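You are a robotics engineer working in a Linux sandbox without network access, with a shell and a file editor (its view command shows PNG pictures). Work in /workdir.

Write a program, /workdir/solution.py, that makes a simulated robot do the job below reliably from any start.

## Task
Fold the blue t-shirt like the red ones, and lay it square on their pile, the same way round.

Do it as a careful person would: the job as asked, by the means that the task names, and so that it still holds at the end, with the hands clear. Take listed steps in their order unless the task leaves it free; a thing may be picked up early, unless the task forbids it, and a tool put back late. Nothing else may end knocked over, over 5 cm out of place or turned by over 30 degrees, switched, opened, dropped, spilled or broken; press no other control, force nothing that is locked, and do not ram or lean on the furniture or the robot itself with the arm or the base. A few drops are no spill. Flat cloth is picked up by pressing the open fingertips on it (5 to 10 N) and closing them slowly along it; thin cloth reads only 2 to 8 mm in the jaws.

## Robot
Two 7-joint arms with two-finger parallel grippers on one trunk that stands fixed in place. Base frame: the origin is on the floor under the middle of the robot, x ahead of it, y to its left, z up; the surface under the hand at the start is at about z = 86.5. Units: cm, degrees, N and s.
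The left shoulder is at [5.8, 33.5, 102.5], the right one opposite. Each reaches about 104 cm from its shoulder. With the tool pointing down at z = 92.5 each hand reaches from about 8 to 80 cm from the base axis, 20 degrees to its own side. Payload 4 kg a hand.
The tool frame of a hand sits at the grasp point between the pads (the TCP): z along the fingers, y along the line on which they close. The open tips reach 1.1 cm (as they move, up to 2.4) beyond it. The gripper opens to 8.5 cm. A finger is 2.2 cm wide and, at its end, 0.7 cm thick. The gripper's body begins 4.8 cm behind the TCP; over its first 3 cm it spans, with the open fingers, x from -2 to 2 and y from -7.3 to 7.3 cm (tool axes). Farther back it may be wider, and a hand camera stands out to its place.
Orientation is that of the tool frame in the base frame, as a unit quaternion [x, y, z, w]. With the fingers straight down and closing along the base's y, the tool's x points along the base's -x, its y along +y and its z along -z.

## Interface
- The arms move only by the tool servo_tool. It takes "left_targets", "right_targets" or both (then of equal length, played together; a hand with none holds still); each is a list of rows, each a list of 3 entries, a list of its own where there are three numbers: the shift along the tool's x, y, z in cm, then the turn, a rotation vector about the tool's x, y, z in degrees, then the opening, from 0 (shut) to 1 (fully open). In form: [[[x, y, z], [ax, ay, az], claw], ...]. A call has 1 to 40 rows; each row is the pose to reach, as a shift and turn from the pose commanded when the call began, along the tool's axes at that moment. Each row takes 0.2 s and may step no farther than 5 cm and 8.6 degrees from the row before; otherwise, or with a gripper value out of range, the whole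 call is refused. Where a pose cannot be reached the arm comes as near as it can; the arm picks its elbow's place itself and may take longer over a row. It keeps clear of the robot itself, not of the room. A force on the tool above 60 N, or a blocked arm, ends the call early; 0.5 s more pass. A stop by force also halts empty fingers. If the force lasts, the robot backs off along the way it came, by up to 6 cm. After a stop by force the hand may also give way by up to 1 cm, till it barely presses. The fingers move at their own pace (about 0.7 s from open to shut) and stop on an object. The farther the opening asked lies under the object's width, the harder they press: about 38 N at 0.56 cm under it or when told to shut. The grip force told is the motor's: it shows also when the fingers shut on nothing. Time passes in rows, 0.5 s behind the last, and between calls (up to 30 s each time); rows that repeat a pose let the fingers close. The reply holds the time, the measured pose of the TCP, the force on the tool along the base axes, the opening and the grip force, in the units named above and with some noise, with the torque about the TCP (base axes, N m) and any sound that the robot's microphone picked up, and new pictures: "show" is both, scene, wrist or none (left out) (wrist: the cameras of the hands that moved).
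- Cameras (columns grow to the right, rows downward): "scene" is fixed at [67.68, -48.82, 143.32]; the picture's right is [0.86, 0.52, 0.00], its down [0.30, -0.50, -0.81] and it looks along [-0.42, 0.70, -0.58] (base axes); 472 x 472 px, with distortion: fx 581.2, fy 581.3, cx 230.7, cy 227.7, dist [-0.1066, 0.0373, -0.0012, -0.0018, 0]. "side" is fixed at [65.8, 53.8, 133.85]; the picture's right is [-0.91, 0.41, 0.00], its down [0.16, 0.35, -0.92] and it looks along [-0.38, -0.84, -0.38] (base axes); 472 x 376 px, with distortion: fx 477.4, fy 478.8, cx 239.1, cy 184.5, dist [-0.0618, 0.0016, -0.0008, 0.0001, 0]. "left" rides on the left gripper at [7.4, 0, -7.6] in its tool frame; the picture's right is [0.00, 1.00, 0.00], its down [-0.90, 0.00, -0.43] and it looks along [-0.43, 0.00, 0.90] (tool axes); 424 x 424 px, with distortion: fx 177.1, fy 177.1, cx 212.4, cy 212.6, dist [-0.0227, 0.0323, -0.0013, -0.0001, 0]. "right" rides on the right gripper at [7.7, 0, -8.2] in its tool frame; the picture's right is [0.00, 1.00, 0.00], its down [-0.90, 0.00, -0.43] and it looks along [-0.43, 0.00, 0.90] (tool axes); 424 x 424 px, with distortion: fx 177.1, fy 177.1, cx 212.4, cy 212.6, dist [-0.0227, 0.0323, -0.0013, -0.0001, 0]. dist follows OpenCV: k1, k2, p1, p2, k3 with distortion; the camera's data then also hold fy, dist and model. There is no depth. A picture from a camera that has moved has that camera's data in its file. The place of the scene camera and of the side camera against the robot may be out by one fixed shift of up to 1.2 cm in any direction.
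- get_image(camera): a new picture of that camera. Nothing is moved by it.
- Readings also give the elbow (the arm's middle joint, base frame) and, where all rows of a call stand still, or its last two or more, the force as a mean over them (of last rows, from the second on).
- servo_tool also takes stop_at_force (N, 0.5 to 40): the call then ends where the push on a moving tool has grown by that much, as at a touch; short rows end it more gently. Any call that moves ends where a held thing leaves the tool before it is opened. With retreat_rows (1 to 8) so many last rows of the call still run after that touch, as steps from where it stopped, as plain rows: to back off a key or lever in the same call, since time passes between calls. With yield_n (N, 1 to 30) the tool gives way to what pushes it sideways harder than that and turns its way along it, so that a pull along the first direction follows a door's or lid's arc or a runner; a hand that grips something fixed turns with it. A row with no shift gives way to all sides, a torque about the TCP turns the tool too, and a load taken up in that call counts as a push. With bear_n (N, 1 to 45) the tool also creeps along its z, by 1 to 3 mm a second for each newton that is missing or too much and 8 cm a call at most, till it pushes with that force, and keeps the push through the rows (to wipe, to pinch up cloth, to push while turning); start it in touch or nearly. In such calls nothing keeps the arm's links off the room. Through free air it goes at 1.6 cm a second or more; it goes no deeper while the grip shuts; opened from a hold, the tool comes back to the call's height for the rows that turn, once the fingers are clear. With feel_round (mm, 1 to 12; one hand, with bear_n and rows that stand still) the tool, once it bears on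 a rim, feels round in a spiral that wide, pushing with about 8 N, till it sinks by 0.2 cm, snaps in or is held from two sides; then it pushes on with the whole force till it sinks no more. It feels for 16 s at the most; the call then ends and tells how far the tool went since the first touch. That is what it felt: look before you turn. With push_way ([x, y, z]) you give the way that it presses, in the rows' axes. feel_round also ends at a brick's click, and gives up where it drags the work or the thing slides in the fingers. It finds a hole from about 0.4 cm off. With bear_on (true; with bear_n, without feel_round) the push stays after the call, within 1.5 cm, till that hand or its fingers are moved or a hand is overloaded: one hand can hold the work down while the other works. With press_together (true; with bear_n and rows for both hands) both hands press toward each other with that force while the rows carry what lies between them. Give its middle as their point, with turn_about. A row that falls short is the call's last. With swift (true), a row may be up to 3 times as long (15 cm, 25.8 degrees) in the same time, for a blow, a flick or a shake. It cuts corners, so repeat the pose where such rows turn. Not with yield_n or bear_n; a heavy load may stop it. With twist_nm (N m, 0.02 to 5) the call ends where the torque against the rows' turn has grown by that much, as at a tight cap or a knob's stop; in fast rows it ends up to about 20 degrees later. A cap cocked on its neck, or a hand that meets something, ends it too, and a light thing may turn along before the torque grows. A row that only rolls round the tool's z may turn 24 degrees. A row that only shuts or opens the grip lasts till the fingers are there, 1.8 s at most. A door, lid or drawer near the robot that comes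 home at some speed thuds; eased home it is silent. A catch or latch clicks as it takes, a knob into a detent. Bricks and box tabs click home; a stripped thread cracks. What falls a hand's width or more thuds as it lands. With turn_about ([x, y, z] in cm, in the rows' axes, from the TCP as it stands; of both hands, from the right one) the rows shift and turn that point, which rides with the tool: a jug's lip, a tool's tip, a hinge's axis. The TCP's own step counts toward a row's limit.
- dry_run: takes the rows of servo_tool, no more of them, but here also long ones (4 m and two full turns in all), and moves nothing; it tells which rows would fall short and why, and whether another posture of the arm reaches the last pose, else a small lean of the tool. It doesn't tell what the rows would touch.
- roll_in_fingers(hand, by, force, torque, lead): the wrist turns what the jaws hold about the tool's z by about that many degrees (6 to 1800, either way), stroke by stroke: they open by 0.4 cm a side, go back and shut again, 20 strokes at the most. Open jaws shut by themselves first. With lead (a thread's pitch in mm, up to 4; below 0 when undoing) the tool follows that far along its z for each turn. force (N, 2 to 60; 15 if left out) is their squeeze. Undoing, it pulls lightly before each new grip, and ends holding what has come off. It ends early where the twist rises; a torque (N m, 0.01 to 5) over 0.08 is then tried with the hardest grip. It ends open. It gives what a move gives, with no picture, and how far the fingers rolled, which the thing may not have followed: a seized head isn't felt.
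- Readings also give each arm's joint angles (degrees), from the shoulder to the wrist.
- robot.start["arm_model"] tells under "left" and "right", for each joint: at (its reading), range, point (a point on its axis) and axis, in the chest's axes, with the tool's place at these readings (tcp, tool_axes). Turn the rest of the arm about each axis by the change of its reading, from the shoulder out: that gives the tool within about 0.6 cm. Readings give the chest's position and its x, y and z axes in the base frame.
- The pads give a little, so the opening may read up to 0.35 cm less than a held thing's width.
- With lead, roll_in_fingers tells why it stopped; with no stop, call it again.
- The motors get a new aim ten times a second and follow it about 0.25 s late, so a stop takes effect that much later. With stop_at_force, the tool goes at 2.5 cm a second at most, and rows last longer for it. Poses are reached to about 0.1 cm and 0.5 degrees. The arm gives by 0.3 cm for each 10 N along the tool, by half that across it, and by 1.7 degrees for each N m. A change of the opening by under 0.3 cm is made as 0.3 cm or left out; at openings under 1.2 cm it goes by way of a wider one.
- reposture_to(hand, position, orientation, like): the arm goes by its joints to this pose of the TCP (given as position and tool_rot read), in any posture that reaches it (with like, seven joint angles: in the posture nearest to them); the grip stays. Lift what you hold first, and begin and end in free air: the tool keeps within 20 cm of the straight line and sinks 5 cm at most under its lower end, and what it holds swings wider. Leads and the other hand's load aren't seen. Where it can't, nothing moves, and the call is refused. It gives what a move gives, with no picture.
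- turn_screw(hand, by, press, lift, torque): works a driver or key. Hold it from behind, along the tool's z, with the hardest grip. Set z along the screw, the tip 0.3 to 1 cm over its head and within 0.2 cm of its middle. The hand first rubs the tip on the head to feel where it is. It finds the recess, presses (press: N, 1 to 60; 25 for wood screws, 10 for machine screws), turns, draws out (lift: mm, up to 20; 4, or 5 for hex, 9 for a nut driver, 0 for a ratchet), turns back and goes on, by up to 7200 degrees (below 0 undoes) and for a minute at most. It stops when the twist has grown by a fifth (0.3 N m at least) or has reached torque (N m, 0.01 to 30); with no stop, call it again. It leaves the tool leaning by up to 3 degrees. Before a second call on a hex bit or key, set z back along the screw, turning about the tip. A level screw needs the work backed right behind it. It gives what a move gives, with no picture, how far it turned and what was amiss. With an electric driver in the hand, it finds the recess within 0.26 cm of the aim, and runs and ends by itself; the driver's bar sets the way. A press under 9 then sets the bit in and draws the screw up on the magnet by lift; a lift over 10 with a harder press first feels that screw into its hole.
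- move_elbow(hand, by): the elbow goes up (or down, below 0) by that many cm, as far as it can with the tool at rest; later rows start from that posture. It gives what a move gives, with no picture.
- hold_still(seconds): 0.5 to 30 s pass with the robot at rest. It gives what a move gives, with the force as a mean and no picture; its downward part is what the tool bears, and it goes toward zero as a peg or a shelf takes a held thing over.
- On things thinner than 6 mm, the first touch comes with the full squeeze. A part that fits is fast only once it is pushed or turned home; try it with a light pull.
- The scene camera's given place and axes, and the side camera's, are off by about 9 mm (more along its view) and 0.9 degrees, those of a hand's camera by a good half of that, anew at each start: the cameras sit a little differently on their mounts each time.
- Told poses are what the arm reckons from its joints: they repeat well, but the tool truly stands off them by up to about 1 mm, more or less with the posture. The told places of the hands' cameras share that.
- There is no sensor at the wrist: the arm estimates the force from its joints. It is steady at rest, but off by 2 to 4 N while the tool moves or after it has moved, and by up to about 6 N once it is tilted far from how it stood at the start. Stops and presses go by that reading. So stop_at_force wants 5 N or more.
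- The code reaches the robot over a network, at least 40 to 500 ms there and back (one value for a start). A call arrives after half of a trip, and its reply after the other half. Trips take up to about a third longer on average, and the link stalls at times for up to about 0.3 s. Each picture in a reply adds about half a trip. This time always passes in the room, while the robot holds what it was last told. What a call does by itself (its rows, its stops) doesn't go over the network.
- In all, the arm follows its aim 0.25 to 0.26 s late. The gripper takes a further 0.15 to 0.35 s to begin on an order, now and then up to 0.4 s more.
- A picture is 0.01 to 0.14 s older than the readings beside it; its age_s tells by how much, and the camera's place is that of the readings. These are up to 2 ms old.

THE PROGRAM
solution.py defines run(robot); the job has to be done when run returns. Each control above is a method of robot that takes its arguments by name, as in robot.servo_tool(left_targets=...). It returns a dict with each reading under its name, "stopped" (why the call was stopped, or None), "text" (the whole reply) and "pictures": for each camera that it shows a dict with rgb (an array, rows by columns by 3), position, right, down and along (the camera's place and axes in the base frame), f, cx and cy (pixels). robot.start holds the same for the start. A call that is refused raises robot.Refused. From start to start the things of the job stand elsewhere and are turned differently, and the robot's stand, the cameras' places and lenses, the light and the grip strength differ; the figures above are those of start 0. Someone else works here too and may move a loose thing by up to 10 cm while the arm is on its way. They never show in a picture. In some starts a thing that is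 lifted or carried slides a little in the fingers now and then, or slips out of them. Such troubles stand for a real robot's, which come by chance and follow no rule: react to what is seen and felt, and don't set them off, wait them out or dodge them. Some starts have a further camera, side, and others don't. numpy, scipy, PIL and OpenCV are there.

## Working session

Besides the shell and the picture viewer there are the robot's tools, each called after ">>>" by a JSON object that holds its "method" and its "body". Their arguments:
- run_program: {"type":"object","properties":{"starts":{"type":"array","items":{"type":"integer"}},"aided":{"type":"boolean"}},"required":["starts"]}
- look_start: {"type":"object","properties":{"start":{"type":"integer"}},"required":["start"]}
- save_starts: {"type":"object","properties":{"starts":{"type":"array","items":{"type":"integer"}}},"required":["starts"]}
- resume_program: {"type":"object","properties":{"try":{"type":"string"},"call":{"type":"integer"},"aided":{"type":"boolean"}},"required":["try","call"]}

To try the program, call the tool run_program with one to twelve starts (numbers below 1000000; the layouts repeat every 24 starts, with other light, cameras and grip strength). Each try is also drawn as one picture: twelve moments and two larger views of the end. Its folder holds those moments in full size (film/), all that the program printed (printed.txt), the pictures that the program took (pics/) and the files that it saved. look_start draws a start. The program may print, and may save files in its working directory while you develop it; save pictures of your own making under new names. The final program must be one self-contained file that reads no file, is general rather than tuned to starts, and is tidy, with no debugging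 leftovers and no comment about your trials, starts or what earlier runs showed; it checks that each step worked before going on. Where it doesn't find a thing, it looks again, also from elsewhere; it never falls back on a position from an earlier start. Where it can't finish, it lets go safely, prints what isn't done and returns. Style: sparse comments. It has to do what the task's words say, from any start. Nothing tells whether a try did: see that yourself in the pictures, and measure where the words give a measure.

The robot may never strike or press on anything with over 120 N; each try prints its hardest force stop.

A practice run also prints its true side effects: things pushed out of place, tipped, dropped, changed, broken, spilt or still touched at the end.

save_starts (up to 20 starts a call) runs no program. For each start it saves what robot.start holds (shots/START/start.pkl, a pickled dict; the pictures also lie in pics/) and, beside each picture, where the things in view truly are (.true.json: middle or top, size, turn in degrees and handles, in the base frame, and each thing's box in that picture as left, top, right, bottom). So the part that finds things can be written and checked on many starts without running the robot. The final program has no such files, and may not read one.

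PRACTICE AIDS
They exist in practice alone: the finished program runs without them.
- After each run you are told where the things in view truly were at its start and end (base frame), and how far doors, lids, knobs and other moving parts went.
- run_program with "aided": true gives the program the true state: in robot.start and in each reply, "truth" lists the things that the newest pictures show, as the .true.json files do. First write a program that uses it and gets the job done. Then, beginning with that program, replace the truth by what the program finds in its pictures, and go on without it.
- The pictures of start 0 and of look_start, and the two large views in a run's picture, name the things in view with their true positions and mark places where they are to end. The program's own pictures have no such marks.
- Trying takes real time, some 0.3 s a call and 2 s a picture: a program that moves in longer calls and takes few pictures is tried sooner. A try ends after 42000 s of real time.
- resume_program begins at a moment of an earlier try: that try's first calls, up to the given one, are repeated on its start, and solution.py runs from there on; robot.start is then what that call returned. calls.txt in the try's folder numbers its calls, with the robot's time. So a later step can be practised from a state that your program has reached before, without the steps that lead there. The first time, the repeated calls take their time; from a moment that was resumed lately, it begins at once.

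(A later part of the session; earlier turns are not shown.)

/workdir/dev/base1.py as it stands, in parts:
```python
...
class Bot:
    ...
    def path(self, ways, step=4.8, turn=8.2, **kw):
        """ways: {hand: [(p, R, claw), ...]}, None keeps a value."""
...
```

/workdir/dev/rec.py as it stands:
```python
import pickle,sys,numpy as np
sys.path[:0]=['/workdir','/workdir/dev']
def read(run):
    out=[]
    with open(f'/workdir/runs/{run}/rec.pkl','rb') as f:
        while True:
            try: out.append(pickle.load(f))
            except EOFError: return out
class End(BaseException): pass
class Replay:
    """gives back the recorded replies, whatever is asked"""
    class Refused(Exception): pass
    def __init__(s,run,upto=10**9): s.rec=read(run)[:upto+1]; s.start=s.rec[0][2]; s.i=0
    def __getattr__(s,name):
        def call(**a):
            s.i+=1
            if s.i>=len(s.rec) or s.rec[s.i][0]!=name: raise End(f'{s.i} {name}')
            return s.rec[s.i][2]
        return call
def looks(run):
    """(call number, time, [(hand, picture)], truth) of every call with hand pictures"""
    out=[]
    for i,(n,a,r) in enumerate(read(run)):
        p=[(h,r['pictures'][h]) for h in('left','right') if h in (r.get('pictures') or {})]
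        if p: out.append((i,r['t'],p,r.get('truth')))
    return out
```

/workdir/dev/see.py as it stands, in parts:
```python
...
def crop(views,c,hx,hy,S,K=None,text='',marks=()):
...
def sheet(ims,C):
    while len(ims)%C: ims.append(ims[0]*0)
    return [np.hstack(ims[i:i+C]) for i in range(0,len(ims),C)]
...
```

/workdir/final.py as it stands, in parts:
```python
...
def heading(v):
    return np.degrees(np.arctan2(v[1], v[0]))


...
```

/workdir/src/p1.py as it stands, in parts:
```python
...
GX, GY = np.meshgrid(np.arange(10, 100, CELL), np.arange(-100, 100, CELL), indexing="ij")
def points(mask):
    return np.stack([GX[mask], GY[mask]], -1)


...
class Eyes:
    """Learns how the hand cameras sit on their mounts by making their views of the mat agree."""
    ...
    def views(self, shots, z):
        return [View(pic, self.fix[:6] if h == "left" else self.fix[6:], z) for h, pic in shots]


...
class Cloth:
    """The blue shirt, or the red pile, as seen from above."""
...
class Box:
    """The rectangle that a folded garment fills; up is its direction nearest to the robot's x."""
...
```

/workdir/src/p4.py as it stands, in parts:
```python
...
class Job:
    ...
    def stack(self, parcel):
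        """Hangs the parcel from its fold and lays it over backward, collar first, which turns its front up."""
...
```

View /workdir/tmp/a.png

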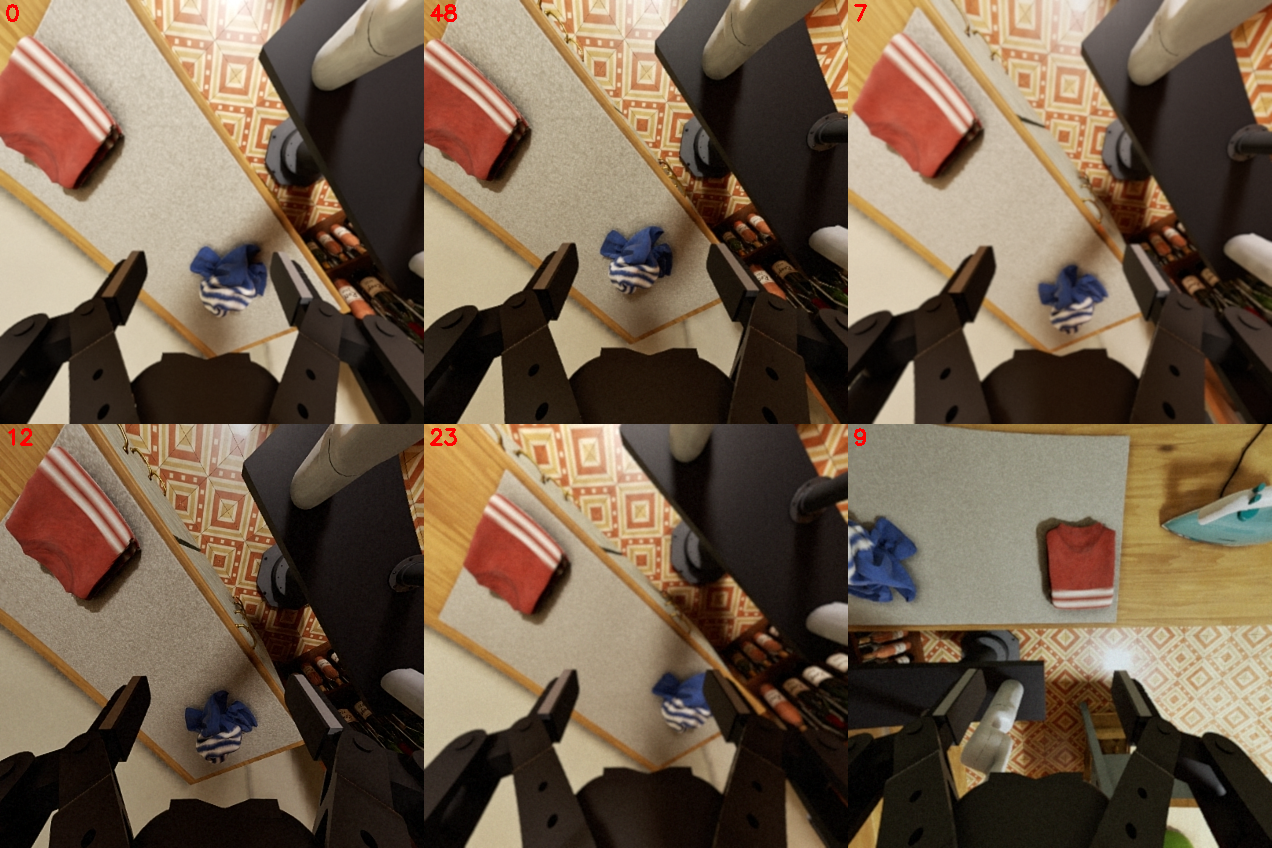

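```bash
cd /workdir; cat > tmp/o12.py <<'E'
import sys,json,glob;sys.path[:0]=['/workdir/dev']
from see import *
def load(f):
    d=json.load(open(f[:-4]+'.json')); d={k:(np.array(v) if isinstance(v,list) else v) for k,v in d.items()}; d['rgb']=cv2.imread(f)[...,::-1]; return d
E=Eyes()
for n in (0,48,7,12,23,9):
    f=sorted(glob.glob(f'runs/012_start{n}/pics/*right.png'))[-1]
    c=Cloth(E.views([('right',load(f))],90.2),'red',(GX>36)&(GX<75)&(GY<-20));b=Box(c);print(n,b.centre.round(1),b.size.round(1),heading(b.up).round(), b.length)
E
python3 tmp/o12.py; cat runs/011_start24/log.txt | sed -n 44,58p | cut -c1-330
```

```text
0 [ 59.6 -57.4] [20.6 18.1] 4.0 21.859238569350097
48 [ 58.3 -57.2] [20.8 18.2] 4.0 22.12231013091828
7 [ 53.9 -54.2] [21.  19.1] 0.0 22.25
12 [ 53.8 -52.5] [21.1 19.6] 1.0 22.418073562852165
23 [ 53.4 -43.4] [20.5 18.9] 0.0 22.0
9 [ 50.3 -57.2] [21. 18.] 1.0 22.172281823852494
43 servo_tool t 161.5 real 2095  | l [76.88, 3.71, 89.6] F[-0.4, 0.0, 2.5] o0.24 q[20, 62, -18, 35, 25, 69, -30] | r [77.64, -10.91, 89.48] F[-1.2, 2.2, 4.7] o0.24 q[29, 61, 36, 40, -30, 70, -5] 
44 servo_tool t 166.1 real 2198  | l [41.02, 1.63, 91.61] F[0.6, 0.3, -1.1] o0.24 q[51, 23, -10, 114, 51, 40, -96] | r [41.49, -13.05, 91.54] F[0.9, 2.6, 2.2] o0.24 q[95, 20, 65, 133, -9, 13, -25] 
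45 servo_tool t 170.2 real 2274  | l [38.51, 1.44, 103.46] F[-0.1, -0.7, -1.0] o3.04 q[50, 12, -15, 104, 36, 58, -79] | r [39.02, -13.18, 103.61] F[0.7, 2.8, 1.2] o2.93 q[146, 16, 118, 121, -1, 39, -28] 
46 servo_tool t 174.1 real 2289  | l [31.95, 28.04, 118.9] F[0.2, 0.0, -0.7] o3.04 q[23, -7, 11, 86, 1, 100, -12] | r [50.4, -58.68, 112.85] F[0.9, 1.4, 1.4] o8.48 q[118, -18, 148, 76, 0, 74, 32] 
47 servo_tool t 175.8 real 2297  | l [32.03, 28.0, 118.98] F[-0.3, 1.5, -1.6] o3.04 q[23, -7, 11, 86, 1, 100, -13] | r [59.12, -58.36, 112.96] F[0.5, 1.6, 0.4] o8.48 q[142, -41, 144, 38, 28, 102, 17] 
48 servo_tool t 180.7 real 2314  | l [41.3, 10.15, 125.85] F[-0.7, -0.1, -0.6] o8.53 q[37, 9, -3, 59, 10, 101, -38] | r [41.51, -17.95, 125.72] F[1.4, 1.1, 0.5] o8.48 q[152, -3, 122, 68, 10, 98, -28] 
49 servo_tool t 185.7 real 2335 stopped in row 14 (left hand): the arm was blocked; the commanded pose is now the measured one | l [53.96, 3.8, 96.06] F[0.5, 0.5, -1.0] o4.72 q[-18, 37, -39, 104, -47, 32, 106] | r [54.22, -14.02, 96.4] F[1.5, 1.3, 1.3] o4.68 q[155, -41, 120, 88, 21, 62, 54] 
50 servo_tool t 188.6 real 2344  | l [53.99, 3.79, 99.08] F[0.7, 0.2, -1.7] o3.79 q[-18, 34, -38, 102, -45, 36, 101] | r [54.17, -13.99, 99.86] F[-0.1, 0.3, 0.1] o3.79 q[154, -39, 118, 84, 20, 67, 54] 
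51 servo_tool t 193.0 real 2361  | l [41.27, 10.03, 125.76] F[0.2, -0.4, -1.2] o8.53 q[32, 9, -10, 59, 12, 100, -39] | r [41.29, -17.9, 125.75] F[1.5, 1.3, 1.1] o8.53 q[146, -2, 117, 69, 9, 97, -26] 
52 servo_tool t 197.3 real 2378  | l [31.95, 38.05, 118.97] F[-0.1, -0.2, -0.7] o8.53 q[12, -7, 19, 86, 2, 100, 8] | r [36.76, -8.57, 91.5] F[-0.9, 1.3, 0.5] o3.84 q[173, -33, 117, 109, 34, 59, 29] 
53 servo_tool t 200.3 real 2446  | l [31.95, 38.04, 118.98] F[-0.6, -0.2, -0.7] o8.53 q[12, -7, 19, 86, 2, 100, 8] | r [37.16, -8.49, 89.24] F[2.6, -0.1, 7.8] o0.36 q[174, -35, 119, 111, 37, 56, 26] 
54 servo_tool t 207.2 real 2623  | l [31.92, 38.06, 118.99] F[0.3, 0.1, -0.9] o8.53 q[12, -7, 19, 86, 2, 100, 8] | r [57.59, -4.64, 113.21] F[1.3, 0.1, 1.4] o0.32 q[175, -45, 96, 58, 54, 95, 123] SHORT ees) right joints allow a turn about the tool's z of: [300.0, -50.0] chest position: [0.01, -0.03, 102.48] chest axes: [[1.0, 0.
55 servo_tool t 209.1 real 2679  | l [31.93, 38.06, 118.98] F[0.8, -0.1, -1.2] o8.53 q[12, -7, 19, 86, 2, 100, 8] | r [57.48, -4.58, 113.27] F[0.8, 0.5, 0.7] o3.79 q[175, -47, 91, 58, 58, 97, 122] SHORT m and 0.0 degrees) right joints allow a turn about the tool's z of: [290.0, -50.0] chest position: [0.01, -0.02, 102.48] chest 
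56 servo_tool t 215.1 real 2715  | l [41.46, 10.24, 125.83] F[1.1, -0.7, -1.4] o8.53 q[34, 9, -7, 59, 11, 100, -38] | r [41.33, -17.87, 125.89] F[0.7, 1.2, 0.4] o8.53 q[139, -3, 108, 68, 11, 98, -28] 
57 servo_tool t 219.1 real 2730  | l [35.22, 28.71, 121.29] F[-0.5, 0.3, -1.8] o8.53 q[16, -5, 7, 81, 1, 99, -9] | r [54.46, -7.61, 110.33] F[0.5, 1.8, 0.8] o3.84 q[175, -46, 94, 63, 57, 101, -78] SHORT f: [190.0, -160.0] right joints allow a turn about the tool's z of: [90.0, -250.0] chest position: [0.01, -0.02, 102.48] chest 
```

```bash
cd /workdir; cat > tmp/o8.py <<'E'
import sys,json,glob;sys.path[:0]=['/workdir/dev']
from see import *
def load(f):
    d=json.load(open(f[:-4]+'.json')); d={k:(np.array(v) if isinstance(v,list) else v) for k,v in d.items()}; d['rgb']=cv2.imread(f)[...,::-1]; return d
E=Eyes();ims=[]
for n in (0,13,18,2,23,3,6,7,8,9):
    fs=sorted(glob.glob(f'runs/008_start{n}/pics/*right.png'))[-2:]
    for f in fs:
        sh=[('right',load(f)),('left',load(f.replace('right','left')))]
        v=E.views(sh,87.2);c=Cloth(v)
        ims.append(crop(v,(c.points.max(0)+c.points.min(0))/2,26,28,1.5,None,f[9:-10]))
cv2.imwrite('tmp/a.png',np.vstack(sheet(ims,6)))
E
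python3 tmp/o8.py
```

```text
(no output)
```

View /workdir/tmp/a.png

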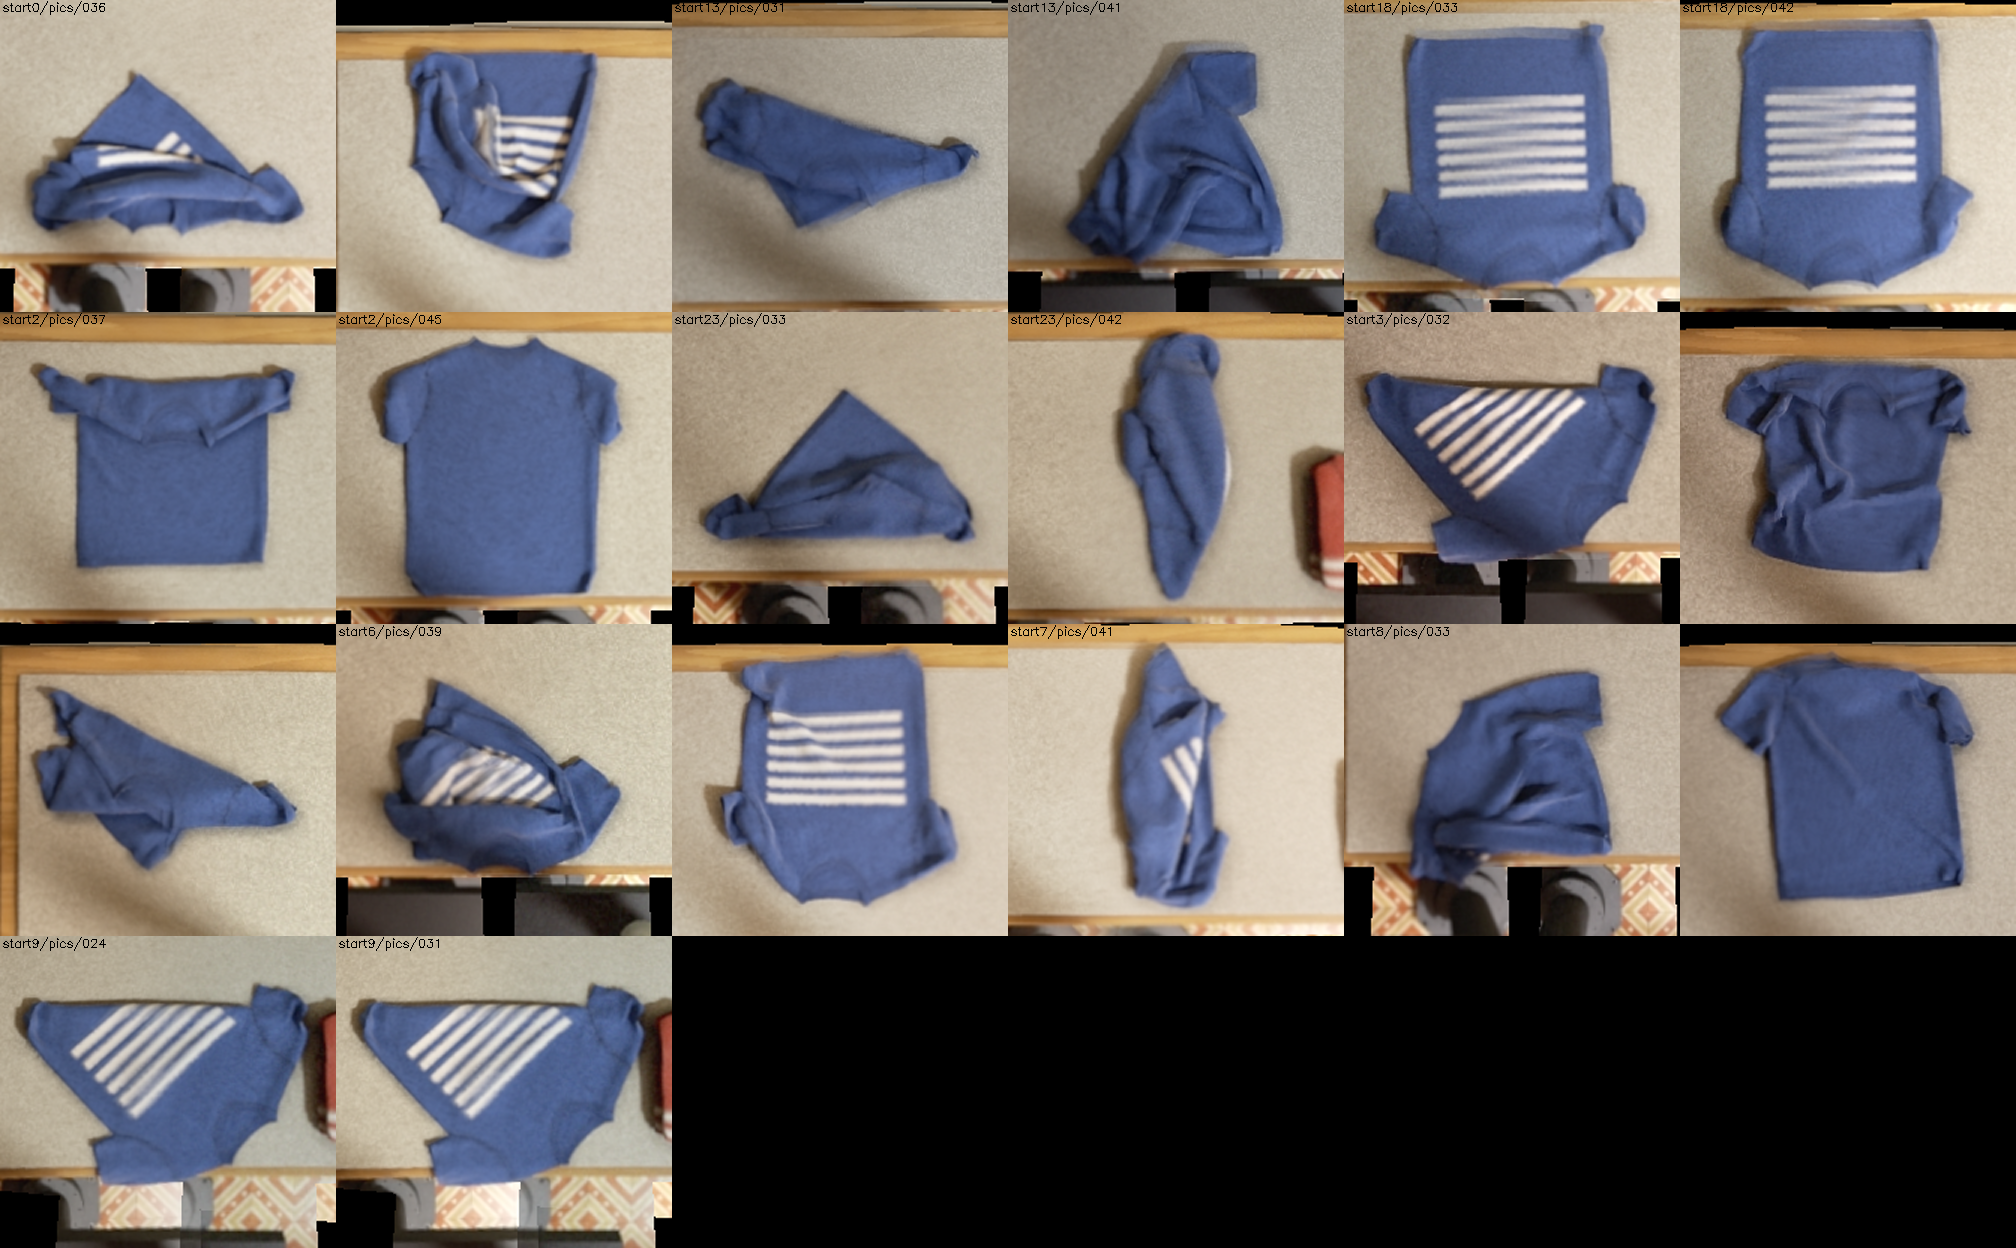

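```bash
cd /workdir; python3 - <<'E'
import sys;sys.path[:0]=['/workdir/dev']
import rec,cv2,numpy as np,glob
R=rec.read('011_start24')
print(R[49][2]['text'][:900])
print(R[49][2]['left_elbow'],R[49][2]['right_elbow'])
for run in ('011_start24','011_start27','011_start22','011_start10'):
    R=rec.read(run)
    print(run,'max left elbow y',max((r['left_elbow'][1],i,r['left_elbow']) for i,(n,a,r) in enumerate(R) if 'left_elbow' in r))
    print([(i,r['text'][r['text'].find('leant')-30:][:70]) for i,(n,a,r) in enumerate(R) if 'leant' in r.get('text','')])
    for h in('left','right'): print(h,[round(r[h+'_joint angles'][2]) for n,a,r in R if r.get('pictures')])
fs=sorted(glob.glob('runs/011_start24/film/*'));print(fs)
ims=[cv2.resize(cv2.imread(f),(472,472)) for f in (fs[0],fs[6],fs[7],'start0/pics/000_side.png','start0/pics/000_left.png','start0/pics/000_scene.png')]
cv2.imwrite('tmp/a.png',np.vstack([np.hstack(ims[:3]),np.hstack(ims[3:])]))
E
```

```text
t: 185.7
left_position: [53.96, 3.8, 96.06]
left_tool_rot: [0.703, -0.572, 0.329, 0.265]
left_wrist_force: [0.5, 0.5, -1.0]
left_torque: [0.0, -0.13, -0.09]
left_opening: 4.72
left_grip_force: 0.0
left_joint angles: [-18.0, 37.4, -39.0, 104.1, -46.8, 32.1, 105.5]
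left_elbow: [29.82, 41.41, 136.22]
right_position: [54.22, -14.02, 96.4]
right_tool_rot: [0.71, 0.686, 0.111, -0.109]
right_wrist_force: [1.5, 1.3, 1.3]
right_torque: [-0.22, 0.38, 0.1]
right_opening: 4.68
right_grip_force: 0.1
right_joint angles: [154.9, -40.6, 120.3, 87.6, 20.7, 61.7, 54.5]
right_elbow: [30.99, -43.11, 134.8]
left joints allow a turn about the tool's z of: [170.0, -300.0]
right joints allow a turn about the tool's z of: [250.0, -150.0]
the left upper arm leant on something, up to 24 N
chest position: [0.01, -0.02, 102.48]
chest axes: [[1.0, 0.0, 0.0], [0.0, 1.0, 0.0], [0.0, 0.0, 1.0]]
stops so far: 1
stopped i
[29.82, 41.41, 136.22] [30.99, -43.11, 134.8]
011_start24 max left elbow y (41.41, 49, [29.82, 41.41, 136.22])
[(49, '0, -150.0]\nthe left upper arm leant on something, up to 24 N\nchest pos')]
left [-13, 7, 8, -15, -6, -5, -22, -23, -26, -30, -32, -25, 11, 11, -3, -10, -7, -9, -12, -10, -12, -14, -10, -12, -14]
right [6, 4, 11, -10, 10, 11, -8, 1, -5, -7, 18, 40, 148, 144, 122, 117, 108, 76, 75, 75, 74, 77, 77, 75, 75]
011_start27 max left elbow y (43.41, 56, [5.19, 43.41, 143.29])
[]
left [-69, 2, 5, -11, -5, -5, -22, -23, -24, -26, -25, -18, 29, 29, 13, 51, 51]
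right [-1, 1, 7, -8, 23, 18, -14, -7, -15, -16, 6, 25, 35, 67, 36, -8, -14]
011_start22 max left elbow y (47.4, 12, [34.82, 47.4, 129.57])
[]
left [28, 0, 21, -5, -9, -9, 2, -2, -2, -1, 2, 5, 8, 9, 16, 24, 24, 24, 14, 14, 12]
right [4, 5, 8, -11, -3, 0, 2, 0, -5, 0, 2, 6, 9, 12, 11, 15, 15, 6, 5, 2, 3]
011_start10 max left elbow y (61.39, 57, [23.2, 61.39, 128.42])
[]
left [6, 1, 25, 5, -16, -16, 6, -1, 2, -4, -15, -17, -19, -24, -40, -40, -60, -64, -65, -43, -49]
right [2, 3, 15, -10, -2, 1, 2, 2, -2, -3, 1, -3, -6, -7, -11, -11, -14, -17, -20, -22, -23]
['runs/011_start24/film/00_0s.png', 'runs/011_start24/film/01_25s.png', 'runs/011_start24/film/02_50s.png', 'runs/011_start24/film/03_68s.png', 'runs/011_start24/film/04_88s.png', 'runs/011_start24/film/05_109s.png', 'runs/011_start24/film/06_141s.png', 'runs/011_start24/film/07_170s.png', 'runs/011_start24/film/08_207s.png', 'runs/011_start24/film/09_246s.png', 'runs/011_start24/film/10_291s.png', 'runs/011_start24/film/11_338s.png']
```

View /workdir/tmp/a.png

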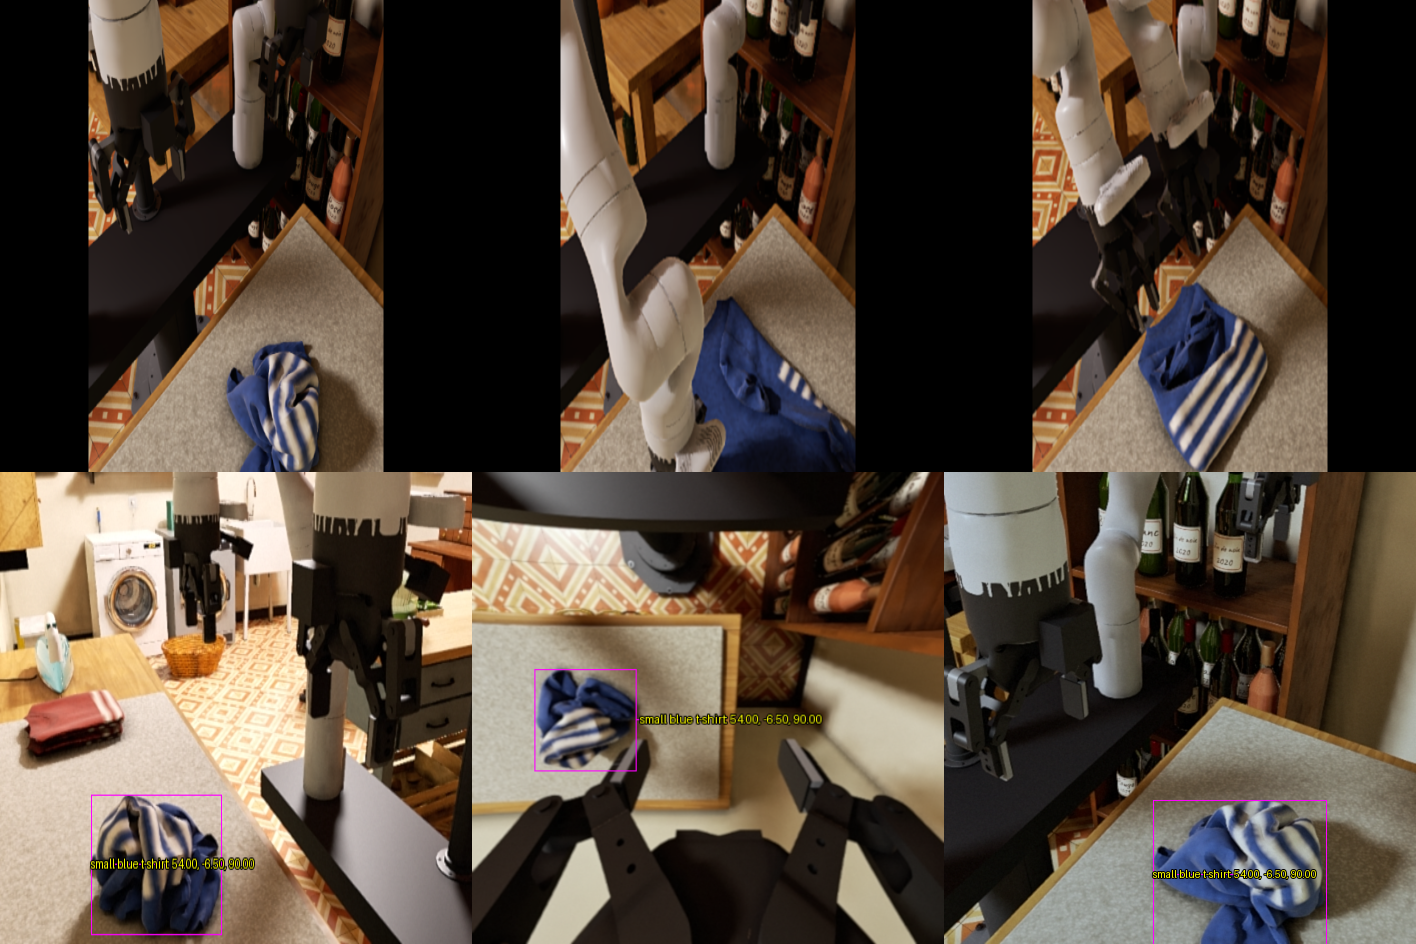

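```bash
cd /workdir; cat > tmp/sh.py <<'E'
import sys;sys.path[:0]=['/workdir/dev']
from see import *
import pickle
ims=[]
def proj(pic,P):
    A=np.array([pic['right'],pic['down'],pic['along']]);c=(P-pic['position'])@A.T
    return np.stack([pic['cx']+pic['f']*c[:,0]/c[:,2],pic['cy']+pic['f']*c[:,1]/c[:,2]],-1),c[:,2]
L=rec.looks('011_start24')
for i,t,p,tr in [L[0],L[1],L[3],L[4]]:
    pic=dict(p)['left'];im=cv2.resize(pic['rgb'][...,::-1],None,fx=2,fy=2);im=(255*(im/255)**0.6).astype(np.uint8)
    for (x,y),col in (((35,45),(0,0,255)),((35,50),(0,255,0)),((35,55),(255,0,0)),((40,50),(0,255,255))):
        uv,d=proj(pic,np.array([[x,y,z] for z in range(0,120,8)],float))
        for q,dd in zip(uv,d):
            if dd>0: cv2.circle(im,(int(2*q[0]),int(2*q[1])),2,col,-1)
    ims.append(im)
cv2.imwrite('tmp/a.png',np.vstack(sheet(ims,2)))
E
python3 tmp/sh.py
```

```text
(no output)
```

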